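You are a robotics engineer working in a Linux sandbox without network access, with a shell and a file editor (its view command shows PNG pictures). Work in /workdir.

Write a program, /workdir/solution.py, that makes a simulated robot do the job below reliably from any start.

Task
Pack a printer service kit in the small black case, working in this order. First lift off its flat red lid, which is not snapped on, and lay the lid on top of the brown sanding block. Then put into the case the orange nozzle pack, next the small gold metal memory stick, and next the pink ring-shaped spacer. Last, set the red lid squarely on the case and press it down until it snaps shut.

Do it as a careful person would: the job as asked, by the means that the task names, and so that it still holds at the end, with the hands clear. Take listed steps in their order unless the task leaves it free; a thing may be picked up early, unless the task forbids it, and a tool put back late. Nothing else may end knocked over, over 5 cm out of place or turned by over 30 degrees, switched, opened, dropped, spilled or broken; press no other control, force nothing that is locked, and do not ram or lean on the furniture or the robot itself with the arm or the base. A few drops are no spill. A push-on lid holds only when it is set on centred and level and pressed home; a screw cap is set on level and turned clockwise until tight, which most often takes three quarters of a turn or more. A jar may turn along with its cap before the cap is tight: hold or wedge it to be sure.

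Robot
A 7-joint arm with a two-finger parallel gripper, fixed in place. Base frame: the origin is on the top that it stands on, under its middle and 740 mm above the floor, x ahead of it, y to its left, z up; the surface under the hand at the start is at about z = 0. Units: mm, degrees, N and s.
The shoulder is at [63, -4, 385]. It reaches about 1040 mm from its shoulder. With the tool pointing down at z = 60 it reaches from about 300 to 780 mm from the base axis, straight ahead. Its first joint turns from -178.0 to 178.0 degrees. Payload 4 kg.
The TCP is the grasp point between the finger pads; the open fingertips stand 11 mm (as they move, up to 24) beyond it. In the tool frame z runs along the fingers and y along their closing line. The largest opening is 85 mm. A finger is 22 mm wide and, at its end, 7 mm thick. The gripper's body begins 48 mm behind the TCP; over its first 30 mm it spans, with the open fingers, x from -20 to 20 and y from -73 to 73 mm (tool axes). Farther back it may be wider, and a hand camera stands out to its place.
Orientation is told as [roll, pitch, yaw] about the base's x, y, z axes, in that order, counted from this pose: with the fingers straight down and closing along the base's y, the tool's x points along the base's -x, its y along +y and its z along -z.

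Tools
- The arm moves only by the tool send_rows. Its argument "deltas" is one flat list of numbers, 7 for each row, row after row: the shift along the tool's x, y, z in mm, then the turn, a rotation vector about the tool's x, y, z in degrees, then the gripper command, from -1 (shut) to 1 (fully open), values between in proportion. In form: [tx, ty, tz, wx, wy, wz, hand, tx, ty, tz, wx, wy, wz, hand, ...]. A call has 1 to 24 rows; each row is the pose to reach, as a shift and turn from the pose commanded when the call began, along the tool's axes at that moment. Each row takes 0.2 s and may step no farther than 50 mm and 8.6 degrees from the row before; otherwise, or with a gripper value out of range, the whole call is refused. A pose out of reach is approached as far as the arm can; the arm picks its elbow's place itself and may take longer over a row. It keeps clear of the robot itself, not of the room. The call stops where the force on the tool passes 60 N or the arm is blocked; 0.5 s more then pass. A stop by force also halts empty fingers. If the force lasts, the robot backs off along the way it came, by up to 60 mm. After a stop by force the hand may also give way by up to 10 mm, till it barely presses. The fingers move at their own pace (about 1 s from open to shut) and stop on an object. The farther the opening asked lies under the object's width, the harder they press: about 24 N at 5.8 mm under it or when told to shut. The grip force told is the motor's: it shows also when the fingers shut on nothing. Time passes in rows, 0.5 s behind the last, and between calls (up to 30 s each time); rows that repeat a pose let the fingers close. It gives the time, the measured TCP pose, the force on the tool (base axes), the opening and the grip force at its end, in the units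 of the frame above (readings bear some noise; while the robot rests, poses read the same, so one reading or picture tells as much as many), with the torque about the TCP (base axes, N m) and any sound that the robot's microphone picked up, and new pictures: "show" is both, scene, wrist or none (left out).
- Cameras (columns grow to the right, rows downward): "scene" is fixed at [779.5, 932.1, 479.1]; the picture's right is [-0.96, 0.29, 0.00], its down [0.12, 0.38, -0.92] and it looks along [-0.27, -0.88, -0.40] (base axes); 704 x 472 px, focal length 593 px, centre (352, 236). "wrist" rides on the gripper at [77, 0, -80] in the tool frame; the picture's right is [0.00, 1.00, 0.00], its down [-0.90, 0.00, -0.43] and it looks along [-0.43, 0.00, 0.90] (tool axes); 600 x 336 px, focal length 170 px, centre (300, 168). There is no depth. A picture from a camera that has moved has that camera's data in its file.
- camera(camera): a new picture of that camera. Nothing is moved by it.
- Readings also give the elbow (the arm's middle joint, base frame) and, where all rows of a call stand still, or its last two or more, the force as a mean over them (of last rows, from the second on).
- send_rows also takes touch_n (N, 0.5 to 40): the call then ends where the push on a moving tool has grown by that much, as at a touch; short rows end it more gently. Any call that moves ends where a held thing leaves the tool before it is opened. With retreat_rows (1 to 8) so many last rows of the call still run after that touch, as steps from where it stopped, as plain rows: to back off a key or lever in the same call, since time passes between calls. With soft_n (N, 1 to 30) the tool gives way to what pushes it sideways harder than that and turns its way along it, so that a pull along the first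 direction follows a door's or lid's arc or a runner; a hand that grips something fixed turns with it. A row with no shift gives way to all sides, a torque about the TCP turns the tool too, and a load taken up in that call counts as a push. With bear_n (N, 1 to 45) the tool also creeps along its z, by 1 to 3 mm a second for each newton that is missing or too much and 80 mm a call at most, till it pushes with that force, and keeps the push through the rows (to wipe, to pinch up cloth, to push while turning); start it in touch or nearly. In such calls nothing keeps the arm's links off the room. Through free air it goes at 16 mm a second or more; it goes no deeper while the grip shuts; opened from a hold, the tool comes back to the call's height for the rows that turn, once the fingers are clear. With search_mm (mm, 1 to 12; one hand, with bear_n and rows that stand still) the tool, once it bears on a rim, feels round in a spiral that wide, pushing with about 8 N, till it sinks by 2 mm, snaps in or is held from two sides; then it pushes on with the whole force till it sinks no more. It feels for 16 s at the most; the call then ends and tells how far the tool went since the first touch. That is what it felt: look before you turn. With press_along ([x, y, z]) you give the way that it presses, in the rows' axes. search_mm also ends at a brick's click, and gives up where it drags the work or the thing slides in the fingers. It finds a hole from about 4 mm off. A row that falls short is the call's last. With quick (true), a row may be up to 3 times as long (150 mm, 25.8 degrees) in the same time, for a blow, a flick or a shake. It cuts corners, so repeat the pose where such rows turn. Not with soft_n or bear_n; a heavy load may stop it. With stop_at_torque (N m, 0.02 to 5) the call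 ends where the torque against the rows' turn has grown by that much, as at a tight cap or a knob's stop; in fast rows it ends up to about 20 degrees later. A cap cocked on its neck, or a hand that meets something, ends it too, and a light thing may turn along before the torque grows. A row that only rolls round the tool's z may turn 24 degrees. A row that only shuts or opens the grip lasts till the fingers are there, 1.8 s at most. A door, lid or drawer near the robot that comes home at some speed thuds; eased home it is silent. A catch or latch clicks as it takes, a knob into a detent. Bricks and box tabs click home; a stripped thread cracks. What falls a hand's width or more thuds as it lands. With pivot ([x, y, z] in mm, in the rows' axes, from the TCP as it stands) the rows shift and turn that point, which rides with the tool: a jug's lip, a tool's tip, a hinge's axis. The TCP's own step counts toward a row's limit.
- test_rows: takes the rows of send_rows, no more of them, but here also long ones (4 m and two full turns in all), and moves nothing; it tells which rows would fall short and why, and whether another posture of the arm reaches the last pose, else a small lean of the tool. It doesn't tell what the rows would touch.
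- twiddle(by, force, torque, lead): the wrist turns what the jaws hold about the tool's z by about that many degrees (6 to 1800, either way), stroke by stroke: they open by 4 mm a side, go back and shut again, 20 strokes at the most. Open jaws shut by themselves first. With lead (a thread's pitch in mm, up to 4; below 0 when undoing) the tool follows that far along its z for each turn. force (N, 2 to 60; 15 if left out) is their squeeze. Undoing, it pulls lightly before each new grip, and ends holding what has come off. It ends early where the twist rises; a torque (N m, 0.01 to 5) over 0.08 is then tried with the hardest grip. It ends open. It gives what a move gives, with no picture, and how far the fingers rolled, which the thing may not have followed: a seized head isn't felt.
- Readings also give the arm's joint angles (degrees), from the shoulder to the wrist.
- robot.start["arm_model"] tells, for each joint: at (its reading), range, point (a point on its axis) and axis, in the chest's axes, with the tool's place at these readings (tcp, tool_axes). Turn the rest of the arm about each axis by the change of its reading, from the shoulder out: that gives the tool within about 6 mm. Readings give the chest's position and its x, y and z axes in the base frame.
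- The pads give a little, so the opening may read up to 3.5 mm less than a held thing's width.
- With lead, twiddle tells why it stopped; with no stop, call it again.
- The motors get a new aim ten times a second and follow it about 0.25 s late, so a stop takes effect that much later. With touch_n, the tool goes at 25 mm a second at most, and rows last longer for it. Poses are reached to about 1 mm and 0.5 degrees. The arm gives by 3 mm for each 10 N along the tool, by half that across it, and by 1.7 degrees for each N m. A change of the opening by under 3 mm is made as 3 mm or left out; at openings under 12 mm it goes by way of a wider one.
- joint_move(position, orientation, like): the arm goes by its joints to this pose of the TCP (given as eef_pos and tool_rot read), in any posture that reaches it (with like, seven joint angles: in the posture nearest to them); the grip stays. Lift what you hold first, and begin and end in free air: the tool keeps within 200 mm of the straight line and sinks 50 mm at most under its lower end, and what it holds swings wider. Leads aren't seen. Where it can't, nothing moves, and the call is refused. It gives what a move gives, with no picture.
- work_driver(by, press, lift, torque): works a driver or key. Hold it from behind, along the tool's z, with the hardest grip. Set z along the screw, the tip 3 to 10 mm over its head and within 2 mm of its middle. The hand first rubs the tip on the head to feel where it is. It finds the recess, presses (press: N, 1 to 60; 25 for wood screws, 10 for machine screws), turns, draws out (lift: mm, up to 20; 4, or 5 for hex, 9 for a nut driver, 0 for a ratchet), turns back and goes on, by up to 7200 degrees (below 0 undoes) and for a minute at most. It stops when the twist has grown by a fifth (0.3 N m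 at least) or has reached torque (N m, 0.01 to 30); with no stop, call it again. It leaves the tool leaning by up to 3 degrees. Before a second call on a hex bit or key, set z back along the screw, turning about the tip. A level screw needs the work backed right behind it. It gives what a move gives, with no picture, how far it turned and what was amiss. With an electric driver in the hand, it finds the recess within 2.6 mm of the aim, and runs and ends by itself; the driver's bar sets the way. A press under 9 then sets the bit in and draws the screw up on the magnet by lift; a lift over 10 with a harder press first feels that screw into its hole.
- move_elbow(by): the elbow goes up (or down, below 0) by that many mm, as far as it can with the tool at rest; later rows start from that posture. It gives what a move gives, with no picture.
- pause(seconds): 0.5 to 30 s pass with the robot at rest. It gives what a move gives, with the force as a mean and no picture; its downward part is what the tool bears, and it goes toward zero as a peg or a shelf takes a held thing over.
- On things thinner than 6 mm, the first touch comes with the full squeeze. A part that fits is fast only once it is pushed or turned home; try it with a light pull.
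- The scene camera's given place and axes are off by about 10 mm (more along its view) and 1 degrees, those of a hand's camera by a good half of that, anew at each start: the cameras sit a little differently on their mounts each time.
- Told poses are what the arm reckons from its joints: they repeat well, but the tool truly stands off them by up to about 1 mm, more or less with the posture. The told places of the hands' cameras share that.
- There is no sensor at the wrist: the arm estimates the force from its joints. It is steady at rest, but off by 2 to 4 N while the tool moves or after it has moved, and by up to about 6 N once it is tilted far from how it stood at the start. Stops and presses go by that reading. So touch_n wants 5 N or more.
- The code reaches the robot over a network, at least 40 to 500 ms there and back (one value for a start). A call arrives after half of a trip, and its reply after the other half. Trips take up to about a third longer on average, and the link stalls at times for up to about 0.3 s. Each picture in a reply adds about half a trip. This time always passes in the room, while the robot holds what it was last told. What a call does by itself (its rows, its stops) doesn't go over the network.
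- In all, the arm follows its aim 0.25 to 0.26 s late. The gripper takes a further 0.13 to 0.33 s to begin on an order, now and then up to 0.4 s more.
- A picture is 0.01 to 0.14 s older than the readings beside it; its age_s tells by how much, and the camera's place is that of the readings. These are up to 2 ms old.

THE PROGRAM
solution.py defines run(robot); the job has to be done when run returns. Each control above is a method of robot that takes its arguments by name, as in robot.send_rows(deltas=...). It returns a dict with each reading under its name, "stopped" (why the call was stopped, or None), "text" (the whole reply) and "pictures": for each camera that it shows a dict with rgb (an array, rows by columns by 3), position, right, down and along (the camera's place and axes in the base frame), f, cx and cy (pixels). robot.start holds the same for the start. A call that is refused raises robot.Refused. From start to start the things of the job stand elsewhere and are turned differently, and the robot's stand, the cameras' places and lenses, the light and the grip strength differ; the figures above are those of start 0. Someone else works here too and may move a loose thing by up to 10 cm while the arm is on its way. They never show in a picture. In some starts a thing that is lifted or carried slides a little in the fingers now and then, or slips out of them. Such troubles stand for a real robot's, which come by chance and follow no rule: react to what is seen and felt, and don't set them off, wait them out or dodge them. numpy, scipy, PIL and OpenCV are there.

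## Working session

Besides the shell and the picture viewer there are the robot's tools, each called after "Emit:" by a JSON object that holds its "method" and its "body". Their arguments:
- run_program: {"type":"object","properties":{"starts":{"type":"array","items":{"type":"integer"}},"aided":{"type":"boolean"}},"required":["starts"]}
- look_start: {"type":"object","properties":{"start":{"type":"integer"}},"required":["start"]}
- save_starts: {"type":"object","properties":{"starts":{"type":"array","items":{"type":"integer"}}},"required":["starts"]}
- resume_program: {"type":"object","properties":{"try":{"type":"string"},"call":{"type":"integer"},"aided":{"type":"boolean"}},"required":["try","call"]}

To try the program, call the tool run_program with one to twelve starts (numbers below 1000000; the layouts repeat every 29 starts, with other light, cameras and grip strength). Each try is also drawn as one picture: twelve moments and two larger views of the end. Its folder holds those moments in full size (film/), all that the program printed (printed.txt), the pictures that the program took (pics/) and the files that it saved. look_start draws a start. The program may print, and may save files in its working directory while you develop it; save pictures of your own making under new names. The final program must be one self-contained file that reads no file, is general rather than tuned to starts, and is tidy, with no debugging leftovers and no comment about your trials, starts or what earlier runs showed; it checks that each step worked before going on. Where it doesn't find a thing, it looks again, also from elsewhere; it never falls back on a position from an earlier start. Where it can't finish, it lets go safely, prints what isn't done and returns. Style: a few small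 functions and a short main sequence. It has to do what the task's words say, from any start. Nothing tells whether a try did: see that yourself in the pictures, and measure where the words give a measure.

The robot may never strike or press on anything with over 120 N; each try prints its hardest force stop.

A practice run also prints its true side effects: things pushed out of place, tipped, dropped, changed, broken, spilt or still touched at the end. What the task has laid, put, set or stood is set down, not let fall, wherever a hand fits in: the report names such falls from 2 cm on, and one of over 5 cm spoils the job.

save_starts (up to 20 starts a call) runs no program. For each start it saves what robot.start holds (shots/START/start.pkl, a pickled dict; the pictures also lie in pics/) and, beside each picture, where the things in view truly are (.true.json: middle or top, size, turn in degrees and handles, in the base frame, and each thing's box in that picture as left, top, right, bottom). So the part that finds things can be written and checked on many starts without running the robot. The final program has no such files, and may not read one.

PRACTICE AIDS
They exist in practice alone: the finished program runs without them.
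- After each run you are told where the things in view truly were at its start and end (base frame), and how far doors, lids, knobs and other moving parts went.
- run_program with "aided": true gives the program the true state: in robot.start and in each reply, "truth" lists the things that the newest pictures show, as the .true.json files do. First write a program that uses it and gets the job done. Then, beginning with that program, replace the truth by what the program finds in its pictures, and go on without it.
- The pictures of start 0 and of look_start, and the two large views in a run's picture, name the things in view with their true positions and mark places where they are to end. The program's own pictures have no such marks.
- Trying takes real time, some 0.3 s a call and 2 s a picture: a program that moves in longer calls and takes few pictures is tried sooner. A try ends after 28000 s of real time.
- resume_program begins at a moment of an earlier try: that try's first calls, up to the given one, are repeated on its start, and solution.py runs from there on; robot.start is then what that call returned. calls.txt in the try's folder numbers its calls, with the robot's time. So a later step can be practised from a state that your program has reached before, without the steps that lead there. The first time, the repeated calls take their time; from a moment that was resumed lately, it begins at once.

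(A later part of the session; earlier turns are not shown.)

```bash
cd /workdir && awk '$1>=196 && $1<=400' runs/032_start45/events.txt | cut -c1-220; cat dev/inject.py
```

```text
196 #107 joint_move [502.2, 246.2, 145.4] [18, 51, -1, 82, -19, 60, 32] w39.5/21.2 F[0.2, 0.8, -1.2] None None
199 #108 joint_move [475.4, 244.8, 162.3] [21, 54, 0, 75, -16, 74, 7] w39.5/20.8 F[0.5, 1.0, -1.2] None None
201 #109 joint_move [451.7, 248.1, 168.0] [24, 58, 0, 67, -13, 86, -20] w39.5/20.5 F[-0.7, 1.0, 0.5] None None
201 load pack [37.3  0.2 31.9] [-0.0, -0.3, -1.2]
201 fit case 0.87 [1.4, -1.9, 0.0] moved 2
203 #111 joint_move [451.2, 271.7, 168.7] [26, 59, 0, 64, -14, 87, -22] w39.5/20.3 F[-0.8, -0.5, -0.8] None None
203 DROP pack [465. 271. 122.]
204 #112 send_rows [451.2, 271.8, 170.0] [26, 59, 0, 64, -14, 87, -22] w47.5/0.1 F[-0.4, -0.1, -1.8] None None
206 #113 send_rows [451.4, 272.2, 169.6] [26, 59, 0, 64, -14, 87, -22] w0.0/16.9 F[-0.9, 0.6, -1.8] None None
206 RETRY the pack slipped out
208 #114 send_rows [451.4, 272.2, 169.6] [26, 59, 0, 64, -14, 87, -22] w8.0/0.0 F[-0.8, 0.6, -1.9] None None
212 #116 joint_move [408.6, 289.6, 238.0] [42, 31, -1, 99, 6, 51, -13] w8.0/0.2 F[0.2, 0.5, -0.8] None None
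212 fit pack 0.73 [-0.2, -1.8, 0.0] moved 1
217 #118 joint_move [412.0, 281.5, 128.4] [41, 42, 0, 105, 8, 34, -14] w8.0/0.0 F[-1.0, 0.0, 1.1] None None
217 fit pack 0.93 [-0.2, -0.9, 0.0] moved 1
217 confirm pack [419. 275.   9.] True pic 37
217 grip pack (40, 48, 1.7, array([375., 281.,  27.]), 34)
219 #120 send_rows [412.1, 281.6, 128.9] [41, 42, 0, 105, 8, 34, -14] w48.0/0.1 F[-1.0, 0.1, 1.2] None None
222 #121 joint_move [357.4, 403.0, 114.4] [53, 42, 0, 116, -12, 2, -27] w48.0/0.0 F[-2.3, -0.3, 0.3] None None
225 #122 joint_move [366.0, 393.6, 115.2] [59, 43, 1, 122, -50, -14, -5] w48.0/0.1 F[-2.7, 1.1, 0.3] None None
228 #123 joint_move [374.8, 281.5, 109.2] [65, 46, 0, 128, -83, -32, 12] w48.0/0.1 F[0.1, 0.5, -0.5] None None
228 fit pack 0.95 [-0.0, -0.6, 0.0] moved 0
228 grip pack (40, 48, 1.7, array([375., 280.,  27.]), 34)
230 #125 send_rows [375.2, 281.7, 109.0] [65, 46, 0, 128, -83, -32, 12] w48.0/0.1 F[0.2, 0.6, -0.5] None None
231 #126 send_rows [375.1, 279.8, 108.9] [65, 46, 0, 128, -80, -32, 10] w48.0/0.0 F[-0.4, 0.5, -0.2] None None
236 #127 send_rows [375.4, 280.7, 27.7] [62, 60, -3, 126, -64, -38, -8] w48.0/0.1 F[-2.6, -1.0, 1.8] None None
238 #128 send_rows [375.4, 280.7, 28.0] [62, 60, -2, 126, -64, -38, -8] w39.5/21.3 F[-2.6, -1.0, 2.5] None None
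240 #129 send_rows [375.5, 281.3, 142.0] [66, 40, 2, 129, -88, -30, 20] w39.5/20.4 F[-3.5, -0.7, -2.0] None None
243 #130 joint_move [394.1, 265.4, 139.1] [42, 34, 0, 129, -78, -5, 32] w39.5/20.2 F[-2.4, 0.8, 0.1] None None
245 #131 joint_move [414.6, 247.5, 153.6] [22, 35, 0, 123, -61, 21, 35] w39.5/20.4 F[-3.4, 0.1, -0.9] None None
248 #132 joint_move [435.7, 239.5, 164.3] [17, 40, 1, 105, -34, 45, 12] w0.0/14.0 F[-1.2, 1.9, -1.0] the held thing left the tool; the commanded pose is now the measured one None
248 RETRY the pack slipped out
249 #133 send_rows [435.7, 239.6, 164.4] [17, 40, 1, 105, -34, 45, 12] w8.0/0.0 F[-1.2, 2.0, -1.0] None None
254 #135 joint_move [407.1, 311.8, 250.0] [43, 30, -1, 97, 3, 52, -9] w8.0/0.1 F[-1.1, -1.0, -1.1] None None
254 fit pack 0.79 [0.7, -1.2, 0.0] moved 1
259 #137 joint_move [412.6, 309.0, 139.4] [42, 41, 0, 103, 4, 35, -10] w8.0/0.0 F[-0.9, 1.8, 0.7] None None
259 fit pack 0.88 [0.3, -0.5, 0.0] moved 1
259 confirm pack [417. 308.  20.] True pic 41
259 grip pack None
262 #139 joint_move [373.3, 301.0, 249.9] [47, 17, 1, 128, 15, 11, -21] w8.0/0.1 F[-2.4, -0.3, -2.0] None None
262 grip pack (np.int64(80), 85, 5.2, array([417., 300.,  44.]), 50)
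266 #141 send_rows [373.5, 301.0, 249.8] [46, 17, 1, 128, 15, 11, -21] w85.2/0.0 F[-2.3, -0.4, -2.1] None None
268 #142 joint_move [474.5, 304.5, 166.0] [26, 37, -2, 124, 46, -18, -10] w85.2/0.1 F[-3.8, 0.4, 0.7] None None
271 #143 joint_move [416.7, 299.7, 100.4] [8, 57, -2, 122, 80, -48, 0] w85.2/0.0 F[-0.1, -0.5, 0.8] None None
271 fit pack 0.63 [-0.2, 2.5, 0.0] moved 3
271 grip pack (np.int64(18), np.int64(38), 0.0, array([417., 312.,  51.]), 0)
276 #145 send_rows [416.9, 299.7, 100.3] [8, 57, -2, 122, 80, -48, -1] w38.5/0.0 F[-0.1, -0.6, 0.7] None None
277 #146 send_rows [416.9, 300.0, 108.0] [8, 56, -3, 122, 80, -47, -2] w38.5/0.0 F[-1.6, -0.8, -0.8] None None
279 #147 joint_move [425.8, 288.7, 112.9] [13, 49, -1, 120, 90, -38, -27] w38.5/0.0 F[-3.2, 1.4, -0.8] None None
281 #148 joint_move [454.8, 275.7, 112.8] [18, 46, 0, 118, 95, -28, -48] w38.5/0.1 F[-3.2, 0.1, 0.0] None None
284 #149 joint_move [535.9, 259.9, 111.2] [26, 45, 1, 112, 93, -6, -76] w38.5/0.1 F[-1.8, 0.6, 0.0] None None
287 #150 joint_move [547.4, 253.5, 117.4] [34, 45, 1, 106, 46, 13, -58] w38.5/0.0 F[-1.3, -0.9, 0.5] None None
291 #151 joint_move [416.2, 311.6, 107.7] [41, 46, 0, 101, 0, 33, -42] w38.5/0.1 F[-1.6, 1.7, -0.4] None None
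291 fit pack 0.85 [0.5, -0.2, 0.0] moved 3
291 grip pack (np.int64(18), np.int64(38), 0.0, array([418., 309.,  51.]), 0)
294 #153 send_rows [416.4, 311.5, 107.9] [41, 46, 0, 101, 0, 33, -42] w38.5/0.0 F[-1.7, 1.5, -0.2] None None
295 #154 send_rows [418.0, 309.0, 107.8] [40, 46, 0, 101, 0, 33, -42] w38.5/0.2 F[-2.8, 2.7, 0.0] None None
299 #155 send_rows [417.5, 308.8, 51.0] [41, 52, 0, 101, 0, 26, -42] w38.5/0.1 F[-0.8, 1.1, 0.7] None None
305 #156 send_rows [417.4, 308.8, 51.4] [41, 52, 0, 101, 0, 26, -42] w20.5/20.5 F[-0.8, 1.2, 1.5] None None
308 #157 send_rows [417.5, 308.6, 165.8] [40, 39, 0, 100, 0, 41, -41] w20.5/21.1 F[-1.2, -0.4, -3.0] None None
309 #158 joint_move [422.1, 310.0, 162.9] [41, 40, 0, 98, 2, 42, -41] w20.5/21.1 F[-1.8, -0.4, -1.1] None None
309 DROP pack [422. 309. 132.]
310 #159 send_rows [422.3, 309.8, 163.0] [41, 40, 0, 98, 2, 42, -41] w28.8/0.0 F[-1.8, -0.6, -0.2] None thud
310 heard thud
312 #160 send_rows [422.3, 309.8, 162.9] [41, 40, 0, 98, 2, 42, -41] w0.0/17.3 F[-1.7, -0.5, -0.3] None None
312 RETRY the pack slipped out
314 #161 send_rows [422.2, 309.8, 162.9] [41, 40, 0, 98, 2, 42, -41] w8.0/0.0 F[-1.9, -0.6, -0.3] None None
318 #163 joint_move [404.7, 271.9, 238.2] [42, 30, 0, 100, 7, 52, -16] w8.0/0.0 F[-0.6, 0.9, -1.5] None None
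318 fit pack 0.93 [0.1, -0.9, 0.0] moved 1
321 #165 joint_move [408.4, 261.0, 127.9] [41, 41, 1, 106, 9, 35, -17] w8.0/0.0 F[0.1, 1.8, 1.6] None None
321 fit pack 0.92 [-0.5, -0.8, 0.0] moved 1
321 confirm pack [413. 249.   9.] True pic 47
321 grip pack (40, 60, 2.7, array([455., 247.,  27.]), 10)
324 #167 send_rows [408.6, 261.2, 128.4] [41, 41, 1, 106, 9, 35, -17] w60.5/0.0 F[0.4, 1.6, 1.4] None None
325 #168 joint_move [455.3, 246.6, 105.5] [28, 49, 0, 93, -7, 47, -26] w60.5/0.1 F[-1.2, 0.2, 1.0] None None
325 fit pack 0.92 [0.4, -0.8, 0.0] moved 1
325 grip pack (40, 60, 2.7, array([456., 247.,  27.]), 10)
327 #170 send_rows [454.9, 246.8, 105.6] [28, 49, 0, 93, -7, 47, -26] w60.5/0.2 F[-1.5, 0.1, 0.9] None None
329 #171 send_rows [456.4, 247.4, 105.6] [29, 49, 0, 93, -7, 46, -26] w60.5/0.1 F[-0.7, 0.4, 0.8] None None
334 #172 send_rows [457.2, 247.3, 34.3] [28, 58, -1, 92, -8, 39, -24] w60.5/0.0 F[-0.2, 0.7, -0.7] stopped in row 20: the force on the tool changed by as much as was asked; the commanded pose now lies on the row's line, 
334 RETRY the fingers met something beside the pack
335 #173 send_rows [456.2, 247.7, 34.0] [28, 58, 0, 92, -8, 39, -24] w69.2/0.0 F[0.8, 0.8, -1.1] None None
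337 #174 send_rows [456.1, 247.4, 103.7] [28, 50, 0, 93, -7, 46, -25] w69.2/0.0 F[-0.4, -0.5, -2.1] None None
337 grip pack (40, 48, 3.7, array([456., 247.,  27.]), 10)
339 #175 send_rows [456.3, 247.4, 103.9] [28, 50, 0, 93, -7, 46, -25] w48.5/0.1 F[-0.4, -0.7, -2.2] None None
340 #176 send_rows [455.9, 247.4, 107.4] [28, 49, 0, 93, -7, 47, -25] w48.5/0.1 F[-1.1, -0.8, -2.2] None None
341 #177 joint_move [456.0, 247.4, 107.3] [28, 49, 0, 93, -7, 47, -25] w48.5/0.0 F[-0.9, -0.9, -2.3] None None
341 fit pack 0.94 [0.4, -0.8, 0.0] moved 0
341 grip pack (40, 48, 3.7, array([456., 247.,  27.]), 10)
343 #179 send_rows [456.0, 247.4, 107.4] [28, 49, 0, 93, -7, 47, -25] w48.5/0.2 F[-0.9, -0.9, -2.2] None None
344 #180 send_rows [456.1, 246.9, 108.7] [29, 49, 0, 93, -7, 47, -26] w48.5/0.2 F[-1.8, 0.5, -0.5] None None
349 #181 send_rows [456.3, 246.8, 26.1] [28, 59, 0, 92, -8, 39, -25] w48.5/0.0 F[-1.9, 2.1, -0.2] None None
352 #182 send_rows [456.3, 246.7, 26.2] [28, 59, 0, 92, -8, 39, -25] w39.2/20.3 F[-1.8, 2.0, -0.2] None None
354 #183 send_rows [455.6, 246.6, 141.8] [28, 46, 0, 92, -7, 52, -26] w39.2/20.7 F[-0.6, 0.4, -1.6] None None
357 #184 joint_move [457.6, 241.9, 142.8] [20, 40, -1, 108, -32, 32, 8] w39.2/20.5 F[-1.5, 1.8, -0.3] None None
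359 #185 joint_move [456.1, 239.3, 144.0] [24, 36, -1, 121, -59, 10, 31] w39.2/21.0 F[-2.1, 1.0, -0.8] None None
361 #186 joint_move [453.4, 242.5, 154.9] [40, 34, 2, 126, -80, -11, 41] w39.2/19.8 F[-2.7, -0.1, -1.5] None None
363 #187 joint_move [450.2, 246.0, 160.8] [49, 36, 1, 127, -81, -24, 35] w39.2/20.9 F[-2.0, -1.8, -1.0] None None
365 #188 joint_move [446.0, 246.4, 166.4] [53, 40, -1, 133, -63, -39, 10] w39.2/20.6 F[-3.1, -2.4, -1.7] None None
365 load pack [-41.2   0.3  26. ] [-0.5, -0.8, -1.5]
365 fit case 0.5 [-0.1, 0.2, 0.0] moved 11
365 not spotted case pic 50
370 #191 joint_move [458.8, 249.5, 162.5] [48, 37, -1, 122, -96, -27, 55] w39.2/20.7 F[-4.1, -1.0, 0.3] None None
372 #192 joint_move [466.5, 247.6, 155.9] [39, 36, -1, 121, -106, -14, 76] w39.2/20.5 F[-3.5, -0.1, -0.6] None None
374 #193 joint_move [474.0, 242.5, 184.8] [22, 31, -1, 124, -86, 12, 81] w39.2/20.8 F[-2.4, 0.7, -0.7] None None
378 #194 joint_move [483.8, 245.7, 228.3] [16, 30, 0, 110, -43, 35, 54] w39.2/20.3 F[-1.5, 1.2, -0.3] None None
381 #195 joint_move [490.2, 257.4, 261.0] [31, 30, 0, 94, 1, 50, 6] w39.2/20.6 F[-2.9, 0.9, -1.4] None None
381 fit case 0.8 [0.4, 0.1, 0.0] moved 11
384 #197 joint_move [491.9, 262.2, 150.5] [31, 41, -1, 99, 2, 34, 5] w39.2/20.3 F[-1.0, 1.7, 1.0] None None
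384 fit case 0.92 [0.5, 0.3, 0.0] moved 0
384 confirm case [450. 346.  30.] True pic 53
389 #199 joint_move [460.3, 329.5, 138.6] [32, 54, 0, 75, -13, 65, 74] w39.2/20.1 F[-0.1, 1.4, -0.7] None None
391 #200 joint_move [445.8, 343.8, 158.3] [30, 59, 0, 64, -19, 81, 109] w39.2/20.2 F[-0.7, 0.2, -1.0] None None
394 #201 joint_move [442.6, 344.6, 169.1] [27, 66, 0, 53, -25, 95, 146] w39.2/20.5 F[0.5, 0.6, -1.8] None None
394 load pack [-41.4   0.3  27.9] [2.5, 0.0, -0.3]
394 fit case 0.56 [0.6, -0.5, 0.0] moved 1
396 #203 send_rows [442.4, 343.7, 170.2] [27, 65, 0, 55, -24, 93, 147] w39.2/20.8 F[-0.3, 0.2, -1.8] None None

import random
_rng = random.Random(); _plan = {'load': None, 'left': {}}
_swing = Arm.swing
def _drop_swing(arm, tool, joints, halvings=4):
    if arm.load and arm.taken_at is not _plan['load']:
        _plan['load'] = arm.taken_at; n = arm.load[0]; _plan['left'].setdefault(n, DROPS.get(n, 0))
        _plan['at'] = _rng.choice((0, 0, 1)) if _plan['left'][n] else -1
    if arm.load and halvings == 4:
        _plan['at'] -= 1
        if _plan['at'] == -1:
            n = arm.load[0]; _plan['left'][n] -= 1
            s = _rng.random(); j = arm.joints + s * (joints - arm.joints); t = arm.above(tool_at(j))
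            u = shift(*((arm.tool * (1 - s) + tool * s - t) @ arm.load[1])[:2, 3]) @ t; t = u if strain(u) < np.inf else arm.tool
            _swing(arm, t, posture(t, j), 3)
            say('DROP', n, (arm.tool @ arm.load[1])[:3, 3].round())
            arm.robot.send_rows(deltas=[0] * 6 + [min(1, 2 * (arm.opening + 8) / OPEN - 1)])
            arm.note(arm.robot.send_rows(deltas=[0] * 6 + [-1]))
    return _swing(arm, tool, joints, halvings)
Arm.swing = _drop_swing
DROPS = dict(lid=1, pack=2, stick=1, spacer=1)
```

```bash
cd /workdir && cat dev/v.py dev/ed.py dev/mont.py; cat src/b_see.py
```

```text
import sys; sys.path.insert(0,'/workdir/dev')
from lib import *
L=load(sys.argv[1]); name=sys.argv[2]; ims=[]
for k in map(int,sys.argv[3:]):
    e=L[k]; im=e['pic']['rgb'][...,::-1].copy(); v=mkview(e)
    t=e['truth'].get(name)
    if t:
        p=v.project(np.array([t['centre']],float))[0]; cv2.circle(im,tuple(p.astype(int)),18,(0,255,0),1)
    cv2.putText(im,str(k),(5,20),0,.7,(0,255,255),2); ims.append(im)
cv2.imwrite('/tmp/o.png',mont(ims,3))
def rep(p,*pairs):
    p='/workdir/'+p; s=open(p).read()
    for a,b in pairs:
        assert s.count(a)==1,(p,a,s.count(a))
        s=s.replace(a,b)
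    open(p,'w').write(s)
def between(p,a,b,new):
    p='/workdir/'+p; s=open(p).read(); i=s.index(a); j=s.index(b,i) if b else len(s); open(p,'w').write(s[:i]+new+s[j:])
A,B,C,D,J,DBG='src/a_head.py','src/b_see.py','src/c_bench.py','src/d_plan.py','src/e_job.py','dev/debug.py'
import sys,pickle,numpy as np,cv2
def mont(ims,cols):
    h=max(i.shape[0] for i in ims);w=max(i.shape[1] for i in ims)
    rows=(len(ims)+cols-1)//cols
    o=np.zeros((rows*h,cols*w,3),np.uint8)
    for k,i in enumerate(ims):
        o[k//cols*h:k//cols*h+i.shape[0],k%cols*w:k%cols*w+i.shape[1]]=i
    return o
if __name__=='__main__':
    cam=sys.argv[1]; ims=[]
    for s in sys.argv[3:]:
        d=pickle.load(open(f'shots/{s}/start.pkl','rb'))
        i=d['pictures'][cam]['rgb'][...,::-1].copy(); cv2.putText(i,s,(5,20),0,.7,(0,255,255),2); ims.append(i)
    cv2.imwrite(sys.argv[2],mont(ims,2 if cam=='scene' else 3))


# ---------------------------------------------------------------- seeing

def rounded(size, corner, edge):
    """Points that span a box with rounded corners and edges."""
    angles = np.radians(np.arange(7.5, 360, 15))
    ring = np.c_[np.cos(angles), np.sin(angles)]
    core = np.sign(ring) * (np.array(size[:2]) / 2 - corner)
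    return np.vstack([np.c_[core + (corner - edge + edge * np.cos(a)) * ring,
                            np.full(len(ring), side * (size[2] / 2 - edge + edge * np.sin(a)))]
                      for side in (-1, 1) for a in np.radians([0, 30, 60, 90])])


def top_points(points):
    """Points spread over the top face of a shape."""
    low, high = points.min(0), points.max(0)
    return np.array([(low + high) / 2 + (high - low) * (share * np.cos(a), share * np.sin(a), 0.5)
                     for share in (0.28, 0.4) for a in np.radians(range(0, 360, 24))])


def disc(radius, x, z):
    return rounded((2 * radius, 2 * radius, 0), radius, 0) + (x, 0, z)


# Each thing as the convex parts whose outlines show, the coloured body first. Holes count twice.
PARTS = {"case": [rounded(SIZE["case"], 4, 2)],
         "block": [rounded(SIZE["block"], 4, 4)],
         "lid": [rounded(SIZE["lid"], 3.5, 3.5)],
         "pack": [rounded(SIZE["pack"], 1, 0.8)],
         "stick": [np.minimum(rounded((50, 16, 0), 8, 0) + (0, 0, 3), 13), rounded((12, 12, 0), 0.5, 0) + (19, 0, 2),
                   disc(3.6, -17, 3), disc(3.6, -17, 3)],
         "spacer": [rounded(SIZE["spacer"], 11, 1), disc(3.2, 0, 10), disc(3.2, 0, 10)]}
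TOP = {name: top_points(parts[0]) for name, parts in PARTS.items()}
STICK_ON_EDGE = [np.minimum(rounded((50, 16, 5), 8, 0.5), 13), rounded((12, 12, 4.5), 0.5, 0.5) + (19, 0, 0)]


def parts_of(name, pose):
    return STICK_ON_EDGE if name == "stick" and upended(pose) else PARTS[name]


def unscreened(eye, points, boxes):
    """Which of the points can be seen from eye past the boxes."""
    seen = np.ones(len(points), bool)
    for pose, size in boxes:
        start = apply(inv(pose), eye)
        reach = (np.outer((-0.5, 0.5), size)[:, None] - start) / (apply(inv(pose), points) - start + 1e-9)
        seen &= np.maximum(reach.min(0).max(1), 0) > np.minimum(reach.max(0).min(1), 0.98)
    return seen


def sample(image, pixels):
    grid = pixels.reshape(-1, pixels.shape[-2], 2).astype(np.float32)
    return cv2.remap(image, grid, None, cv2.INTER_LINEAR).reshape(pixels.shape[:-1] + image.shape[2:])


def edge_map(rgb):
    """Squared colour gradient with its angle doubled, so that both polarities count alike."""
    channels = cv2.GaussianBlur(rgb, (0, 0), 0.7) @ np.float32([[0.6, 0.7, -1.5], [0.6, 0, 3], [0.6, -0.7, -1.5]])
    gradient = (cv2.Scharr(channels, -1, 1, 0) + 1j * cv2.Scharr(channels, -1, 0, 1)) / 32
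    squared = (gradient ** 2).sum(2) / (cv2.GaussianBlur(rgb, (0, 0), 8).mean(2) + 40) ** 2
    return np.dstack([squared.real, squared.imag]).astype(np.float32)


def colour_masks(rgb, smooth):
    """Where each thing's colours show. They are taken relative to the table's, which undoes the colour cast."""
    log = np.log(cv2.GaussianBlur(rgb, (0, 0), 0.8) + 8)
    tint = np.array([log[..., 0] - log[..., 1], log[..., 2] - log[..., 1], log.max(2)])
    tan = smooth & (abs(tint[0] - 0.22) < 0.17) & (abs(tint[1] + 0.18) < 0.18) & (tint[2] > 4.3)
    red, blue, light = tint - np.reshape(np.median(tint[:, tan], 1) if tan.any() else (0.16, -0.16, 5.1), (3, 1, 1))
    glare = (light > 0.12) & (abs(red + 0.15) < 0.1) & (red + blue < 0.03)
    return {"lid": (red > 0.35) & (blue < 0.12) & (blue > 0.1 - 0.45 * red),
            "case": light < -1.1,
            "block": (abs(red - 0.12) < 0.08) & (abs(blue + 0.27) < 0.11) & ~smooth,
            "pack": (red > 0.15) & (blue < 0.1 - 0.6 * red) & (light > -1) | (abs(red + 0.17) < 0.1) & (blue < -0.15) | glare,
            "stick": (abs(red + 0.07) < 0.13) & (abs(red + blue + 0.17) < 0.11) & (light > -0.9) | glare,
            "spacer": (red > 0.2) & (blue > 0.12),
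            "bare": smooth & (abs(red + blue) < 0.1) & (abs(red) < 0.15) & (light > -1.3)}


class View:
    """A picture with its camera's pose; the parts that show the hand are blanked out."""

    def __init__(self, picture, mount, hand):
        axes = np.array([picture["right"], picture["down"], picture["along"]]).T
        self.camera = shift(*picture["position"]) @ turn(*Rotation.from_matrix(axes).as_rotvec(degrees=True)) @ mount
        self.f, self.centre = picture["f"], np.array([picture["cx"], picture["cy"]]) - 0.5
        rgb = picture["rgb"].astype(np.float32)
        grid = np.dstack(np.meshgrid(np.arange(0.5, rgb.shape[1], 2), np.arange(0.5, rgb.shape[0], 2)))
        far = self.camera[:3, 3] + 10 * self.rays(grid.reshape(-1, 2))
        clear = unscreened(self.camera[:3, 3], far, hand).reshape(grid.shape[:2]).astype(np.float32)
        self.clear = cv2.erode(cv2.resize(clear, rgb.shape[1::-1]), np.ones((5, 5)), borderValue=0)
        self.edges = edge_map(rgb) * self.clear[..., None]
        smooth = cv2.blur(norm(self.edges, axis=2), (5, 5)) < FAINT ** 2
        self.masks = {name: mask * self.clear for name, mask in colour_masks(rgb, smooth).items()}

    def rays(self, pixels):
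        return np.c_[pixels - self.centre, np.full(len(pixels), self.f)] @ self.camera[:3, :3].T

    def at_height(self, pixels, z):
        rays = self.rays(pixels)
        return self.camera[:3, 3] + rays * (z - self.camera[2, 3]) / np.minimum(rays[:, 2:], -1)

    def project(self, points, mount=np.eye(4)):
        local = apply(inv(self.camera @ mount), points)
        return self.centre + self.f * local[..., :2] / np.maximum(local[..., 2:], 1)

    def sees(self, points, screens):
        return (sample(self.clear, self.project(points)) > 0.9) & unscreened(self.camera[:3, 3], points, screens)

    def outline(self, parts, pose, count):
        """Points that lie on the outlines of the parts, and the outward normals there in the picture."""
        loops = [points[cv2.convexHull(self.project(apply(pose, points)).astype(np.float32), returnPoints=False)[:, 0]]
                 for points in parts]
        starts, ends = np.vstack(loops), np.vstack([np.roll(loop, -1, 0) for loop in loops])
        sides = self.project(apply(pose, ends)) - self.project(apply(pose, starts))
        lengths = norm(sides, axis=1)
        marks = (np.arange(count) + 0.5) / count * lengths.sum()
        k = np.searchsorted(lengths.cumsum(), marks)
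        back = ((lengths.cumsum()[k] - marks) / lengths[k])[:, None]
        return ends[k] * (1 - back) + starts[k] * back, sides[k, ::-1] * (1, -1) / lengths[k, None]

    def contrast(self, pixels, normals):
        """Strength of the edges that run across the normals."""
        edges, (x, y) = sample(self.edges, pixels), normals.T
        return np.sqrt(np.maximum(edges[..., 0] * (x * x - y * y) + edges[..., 1] * 2 * x * y, 0))

    def match(self, name, pose, reach, screens=()):
        """Visible outline points and normals, where along these the nearest clear edge is, and how clear."""
        points, normals = self.outline(parts_of(name, pose), pose, SAMPLES)
        pixels = self.project(apply(pose, points))
        steps = np.arange(-reach - 1, reach + 1.1, 0.5)
        profile = self.contrast(pixels + steps[:, None, None] * normals, normals)
        peaks = (profile * (profile >= np.maximum(np.roll(profile, 1, 0), np.roll(profile, -1, 0))))[2:-2]
        k, i = (peaks * np.exp(-(steps[2:-2, None] / reach) ** 2)).argmax(0), np.arange(SAMPLES)
        left, top, right = profile[k, i], profile[k + 2, i], profile[k + 4, i]
        offsets = steps[k + 2] + np.clip((right - left) / np.maximum(4 * top - 2 * left - 2 * right, 1e-6), -0.5, 0.5)
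        clear = peaks[k, i] ** 2 / (peaks[k, i] ** 2 + FAINT ** 2)
        seen = self.sees(apply(pose, points), screens)
        return points[seen], normals[seen], ((pixels * normals).sum(1) + offsets)[seen], clear[seen]

    def misfit(self, matches, pose, mount=np.eye(4)):
        points, normals, edges, clear = matches
        return clear * ((self.project(apply(pose, points), mount) * normals).sum(1) - edges)


def scan(view, name, pose, frame, span, angles):
    """The best of a grid of poses: the thing slid in the frame's xy plane and turned about its z."""
    grid = np.linspace(-span, span, 15)
    slides = np.array(list(product(grid, grid))) @ frame[:3, :2].T
    best = -np.inf, pose
    for angle in angles:
        turned = frame @ turn(z=angle) @ inv(frame) @ pose
        points, normals = view.outline(parts_of(name, pose), turned, 32)
        rim, top = (view.project(apply(turned, p) + slides[:, None]) for p in (points, TOP[name]))
        contrast = view.contrast(rim, normals)
        on_rim = contrast / (contrast + 2 * FAINT) - sample(view.masks[name], rim + 3 * normals) / 2
        on_top = sample(view.masks[name], top)
        score = (on_rim - sample(view.clear, rim) / 2).mean(1) + (on_top - sample(view.clear, top) / 2).mean(1) / 2
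        if score.max() > best[0]:
            best = score.max(), shift(*slides[score.argmax()]) @ turned
    return best[1]


@dataclass
class Fit:
    pose: np.ndarray
    score: float        # from 0 to about 1


def judge(view, name, pose, screens):
    """A good fit has edges all round its outline, and the thing's colours inside it but not outside."""
    matches = points, _, _, clear = view.match(name, pose, 1.5, screens)
    top = apply(pose, TOP[name])
    inside = sample(view.masks[name], view.project(top))[view.sees(top, screens)]
    if len(points) < SAMPLES / 4 or not len(inside):
        return Fit(pose, 0)
    support = clear / (1 + (view.misfit(matches, pose) / np.maximum(clear, 1e-6)) ** 4)
    weakest = np.convolve(np.r_[support, support], np.ones(9) / 9, "valid").min()
    rim, normals = view.outline(parts_of(name, pose)[:1], pose, SAMPLES)
    rim = view.project(apply(pose, rim))
    outside = sample(view.masks[name], rim + 3 * normals)
    colour = 1.35 * inside.mean() if name == "block" else min(1, inside.mean() / 0.4)    # its edges are faint
    if name == "stick" and upended(pose):       # any pale stripe looks like that, so it has to stand on bare table
        ring = rim + 16 * normals
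        bare = sample(view.masks["bare"], ring)[view.sees(view.at_height(ring, 0), moved(np.eye(4), screens, 10))]
        colour *= min(1, 1.15 * bare.sum() / max(len(bare), SAMPLES / 2)) ** 2 * (lowest(pose, SIZE[name]) < FLOOR)
    return Fit(pose, (0.7 * support.mean() + 0.3 * weakest) * min(1, 2 * len(points) / SAMPLES)
               * colour * np.sqrt(1 - outside.mean()))


def refine(view, name, pose, frame, play, screens=()):
    """Fit the outline to the nearest edges; play is how far the pose may give, in the frame's axes."""
    def posed(numbers):
        return frame @ nudge(numbers * play) @ inv(frame) @ pose

    numbers = np.zeros(6)
    for reach in (4, 2.5, 1.5):
        matches = view.match(name, posed(numbers), reach, screens)
        numbers = least_squares(lambda x: np.r_[view.misfit(matches, posed(x)), x], numbers,
                                loss="soft_l1", f_scale=0.4, ftol=1e-3).x
    return judge(view, name, posed(numbers), screens)


def settle(view, name, pose, screens):
    """The best fit near a pose, with the thing at the same height unless it clearly lies otherwise."""
    frame = shift(*pose[:3, 3])
    pose = scan(view, name, pose, frame, 2 + SIZE[name][0] / 16, range(-8, 9, 2))
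    flat = refine(view, name, pose, frame, FLAT, screens)
    if name in ("lid", "pack") and 0.2 < flat.score < CERTAIN:
        free = refine(view, name, refine(view, name, flat.pose, frame, FREE, screens).pose, frame, FREE, screens)
        if free.score > CERTAIN > flat.score + 0.1 and close(free.pose, flat.pose, 25, 60):
            return Fit(flat.pose, free.score) if close(free.pose, flat.pose, 8, 6) else free
    return flat


def patches(view, name, z):
    """Places at that height where a patch of the thing's colours has about its size."""
    mask = cv2.morphologyEx(view.masks[name].astype(np.uint8), cv2.MORPH_CLOSE, np.ones((3, 3)))
    _, _, stats, middles = cv2.connectedComponentsWithStats(cv2.morphologyEx(mask, cv2.MORPH_OPEN, np.ones((2, 2))))
    for area, place in zip(stats[1:, 4], view.at_height(middles[1:], z)):
        square = view.project(place + np.array([(0, 0, 0), (1, 0, 0), (0, 1, 0)]))
        share = area / max(abs(np.linalg.det(square[1:] - square[0])), 1e-9) / np.prod(SIZE[name][:2])
        if area > 8 and 0.15 < share < 6:
            yield place
```

```bash
cd /workdir && cat runs/032_start42/printed.txt | cut -c1-200; cat runs/032_start40/printed.txt | cut -c1-200; grep -v "joint_move\|^pic" runs/032_start42/events.txt | awk '$1>=85' | cut -c1-200 | head -80
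```

```text
111 DROP lid [378. 154.  92.]
115 RETRY the lid slipped out
129 LAID lid False [426. 222. 250.] [ 34.  16.   1. 129.  13.  10. -18.]
144 DRAGGED lid
144 RETRY the lid had to be moved first
155 LAID lid False [425. 222. 250.] [ 32.  16.  -0. 129.  12.  10. -17.]
167 RETRY the lid wasn't felt where it was seen
183 LAID lid False [426. 222. 250.] [ 33.  16.  -0. 129.  14.  10. -19.]
198 DRAGGED lid
198 RETRY the lid had to be moved first
209 LAID lid False [426. 220. 250.] [ 31.  16.  -2. 129.  15.  10. -19.]
Stopped: the lid is out of reach. Not done: lay the lid on the sanding block; put the nozzle pack into the case; put the memory stick into the case; put the spacer into the case; snap the lid shut on 
end 212 snapped False cpu 20
88 DROP lid [504. 122.  92.]
89 heard thud
90 RETRY the lid slipped out
150 DROP pack [442. 156. 122.]
153 RETRY the pack slipped out
247 DROP pack [488. 311. 106.]
250 RETRY the pack slipped out
338 RETRY the fingers missed the stick
360 RETRY the stick has moved
380 DROP stick [471. 160.  90.]
381 heard thud
382 RETRY the stick slipped out
420 LAID stick True [485. 321. 105.] [36. 51. -1. 88.  1. 41. -4.]
420 RETRY the stick had to be moved first
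446 RETRY the stick slipped out
485 RETRY the stick slipped out
513 RETRY the fingers missed the stick
525 LAID stick False [468. 145. 107.] [  9.  50.  -0.  95. -18.  51. -32.]
539 RETRY the stick wasn't felt where it was seen
555 LAID stick False [462. 129. 250.] [ 20.  16.   1. 130.   4.  10.  -7.]
569 RETRY the stick wasn't felt where it was seen
586 LAID stick False [462. 129. 251.] [ 19.  16.   1. 130.   6.  10.  -8.]
600 RETRY the stick wasn't felt where it was seen
615 LAID stick False [462. 129. 250.] [ 19.  16.   1. 130.   7.   9.  -9.]
636 DRAGGED stick
636 RETRY the stick had to be moved first
678 LAID stick True [485. 317. 104.] [36. 51. -1. 89.  1. 41. -4.]
678 RETRY the stick had to be moved first
Stopped: the stick had to be moved first. Not done: put the memory stick into the case; put the spacer into the case; snap the lid shut on the case.
end 680 snapped False cpu 70
85 fit spacer 0.98 [-0.1, -0.4, 0.0] moved 1
87 fit spacer 0.87 [-0.6, -0.6, 0.0] moved 1
87 confirm spacer [572. 331.  10.] True pic 23
87 grip lid (np.int64(62), np.int64(82), 0.0, array([397., 232.,  81.]), 0)
89 #44 send_rows [550.4, 315.5, 127.0] [32, 48, -1, 92, 1, 28, -3] w82.3/0.1 F[-0.3, -0.1, -0.3] None None
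94 fit lid 0.91 [-0.8, 0.2, 0.0] moved 1
94 grip lid (np.int64(62), np.int64(82), 0.0, array([397., 232.,  81.]), 0)
96 #47 send_rows [397.3, 231.7, 130.4] [33, 38, -2, 113, 3, 29, 82] w82.3/0.1 F[-0.4, 0.6, 0.7] None None
98 #48 send_rows [397.1, 231.9, 131.0] [33, 38, -2, 114, 3, 28, 82] w82.3/0.0 F[-1.2, 1.1, 0.7] None None
101 #49 send_rows [397.5, 231.9, 80.1] [33, 45, -2, 114, 4, 21, 82] w82.3/0.1 F[-0.6, 1.7, 0.8] None None
104 #50 send_rows [397.3, 231.8, 80.1] [33, 45, -2, 114, 4, 21, 82] w62.0/41.8 F[-1.0, 1.8, 1.0] None None
105 #51 send_rows [396.8, 232.5, 114.2] [32, 40, -3, 114, 4, 26, 81] w62.0/42.1 F[-2.9, 1.5, -1.0] None None
110 load lid [-0.3  0.  12.6] [0.3, -0.6, 0.6]
110 fit block 0.79 [-0.5, 0.6, 0.0] moved 1
111 DROP lid [378. 154.  92.]
113 #55 send_rows [377.6, 154.6, 104.1] [26, 38, 0, 125, 0, 17, 16] w71.0/0.2 F[-2.4, 1.9, -2.0] None None
115 #56 send_rows [377.6, 154.6, 104.1] [26, 38, 0, 125, 0, 17, 16] w0.0/34.9 F[-2.4, 1.9, -2.0] None None
115 RETRY the lid slipped out
116 #57 send_rows [377.6, 154.6, 104.1] [26, 38, 0, 125, 0, 17, 16] w8.2/0.0 F[-2.6, 2.0, -1.8] None None
118 #58 send_rows [377.7, 154.6, 109.4] [26, 38, 0, 125, 0, 18, 16] w8.2/0.1 F[-2.0, 1.6, -2.5] None None
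123 fit lid 0.95 [-1.0, -0.5, 0.1] moved 1
125 fit lid 0.88 [-0.7, -1.0, 0.1] moved 1
125 confirm lid [424. 145.  25.] True pic 28
125 grip lid None
129 grip lid None
129 LAID lid False [426. 222. 250.] [ 34.  16.   1. 129.  13.  10. -18.]
131 #66 send_rows [426.3, 221.6, 249.7] [34, 16, 1, 129, 13, 10, -18] w0.0/34.7 F[-0.9, 1.0, 0.5] None None
138 #68 send_rows [420.9, 146.7, 57.3] [21, 47, -1, 118, 2, 15, 14] w0.0/34.3 F[-0.7, 1.1, 0.2] stopped in row 16: the force on the tool changed by as much as was asked; the commanded pose now lies on
141 #69 send_rows [454.7, 175.7, 48.9] [24, 50, 0, 109, 1, 21, 12] w0.0/35.0 F[-3.7, 0.6, 4.9] None None
144 #70 send_rows [454.8, 175.9, 168.3] [23, 35, -1, 108, 1, 37, 12] w0.0/34.5 F[-0.4, 0.6, -2.6] None None
144 DRAGGED lid
144 RETRY the lid had to be moved first
145 #71 send_rows [454.8, 175.9, 167.9] [23, 35, -1, 108, 1, 37, 12] w8.2/0.1 F[-0.6, 0.4, -2.8] None None
149 fit lid 0.86 [-1.5, 0.3, -4.4] moved 11
152 fit lid 0.79 [-2.2, 0.8, -4.4] moved 1
152 confirm lid [424. 148.   6.] True pic 32
152 grip lid None
155 grip lid None
155 LAID lid False [425. 222. 250.] [ 32.  16.  -0. 129.  12.  10. -17.]
158 #79 send_rows [425.7, 221.6, 249.9] [32, 16, 0, 129, 12, 10, -17] w0.0/35.0 F[-1.0, -0.4, -1.7] None None
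166 #81 send_rows [425.0, 152.0, 55.1] [23, 48, 0, 117, -2, 15, -75] w0.0/34.2 F[-1.8, 1.2, 0.3] stopped in row 16: the force on the tool changed by as much as was asked; the commanded pose now lies o
167 #82 send_rows [425.0, 152.0, 55.1] [23, 48, 1, 117, -2, 15, -75] w0.0/34.5 F[-2.1, 0.8, -0.1] stopped in row 2: the force on the tool changed by as much as was asked; the commanded pose now lies o
167 RETRY the lid wasn't felt where it was seen
169 #83 send_rows [425.0, 152.0, 55.2] [23, 48, 1, 117, -2, 15, -75] w8.2/0.1 F[-1.8, 1.0, -0.3] None None
170 #84 send_rows [425.9, 151.5, 109.1] [23, 40, 1, 117, -2, 23, -75] w8.2/0.1 F[-1.1, 0.7, 0.8] None None
176 fit lid 0.83 [-0.2, -0.3, 0.5] moved 2
179 fit lid 0.71 [-0.4, -0.5, 0.5] moved 0
179 confirm lid [429. 147.  22.] True pic 36
179 grip lid None
183 grip lid None
183 LAID lid False [426. 222. 250.] [ 33.  16.  -0. 129.  14.  10. -19.]
186 #92 send_rows [425.9, 221.6, 249.9] [32, 16, 0, 129, 14, 10, -19] w0.0/34.8 F[-0.6, 0.4, 0.0] None None
192 #94 send_rows [426.6, 150.9, 51.9] [22, 48, 0, 117, 1, 15, 12] w0.0/34.3 F[-1.1, 0.5, 1.5] stopped in row 16: the force on the tool changed by as much as was asked; the commanded pose now lies on 
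195 #95 send_rows [461.9, 180.8, 47.2] [24, 51, 0, 108, 0, 21, 11] w0.0/34.6 F[-3.4, 0.2, 4.3] None None
198 #96 send_rows [461.4, 180.2, 168.2] [24, 36, 0, 106, 0, 38, 11] w0.0/34.6 F[-1.6, 1.8, -1.7] None None
198 DRAGGED lid
198 RETRY the lid had to be moved first
200 #97 send_rows [461.4, 180.2, 168.0] [24, 36, 0, 106, 0, 38, 11] w8.2/0.0 F[-1.5, 1.7, -1.7] None None
203 fit lid 0.89 [-0.3, -0.4, 0.0] moved 0
206 fit lid 0.88 [-0.4, -0.5, 0.0] moved 0
206 confirm lid [439. 148.   6.] True pic 40
206 grip lid None
209 grip lid None
209 LAID lid False [426. 220. 250.] [ 31.  16.  -2. 129.  15.  10. -19.]
212 #105 send_rows [425.6, 221.2, 330.1] [25, 7, -9, 121, 7, 28, -12] w8.2/0.1 F[-2.1, -1.1, -0.6] None None
```

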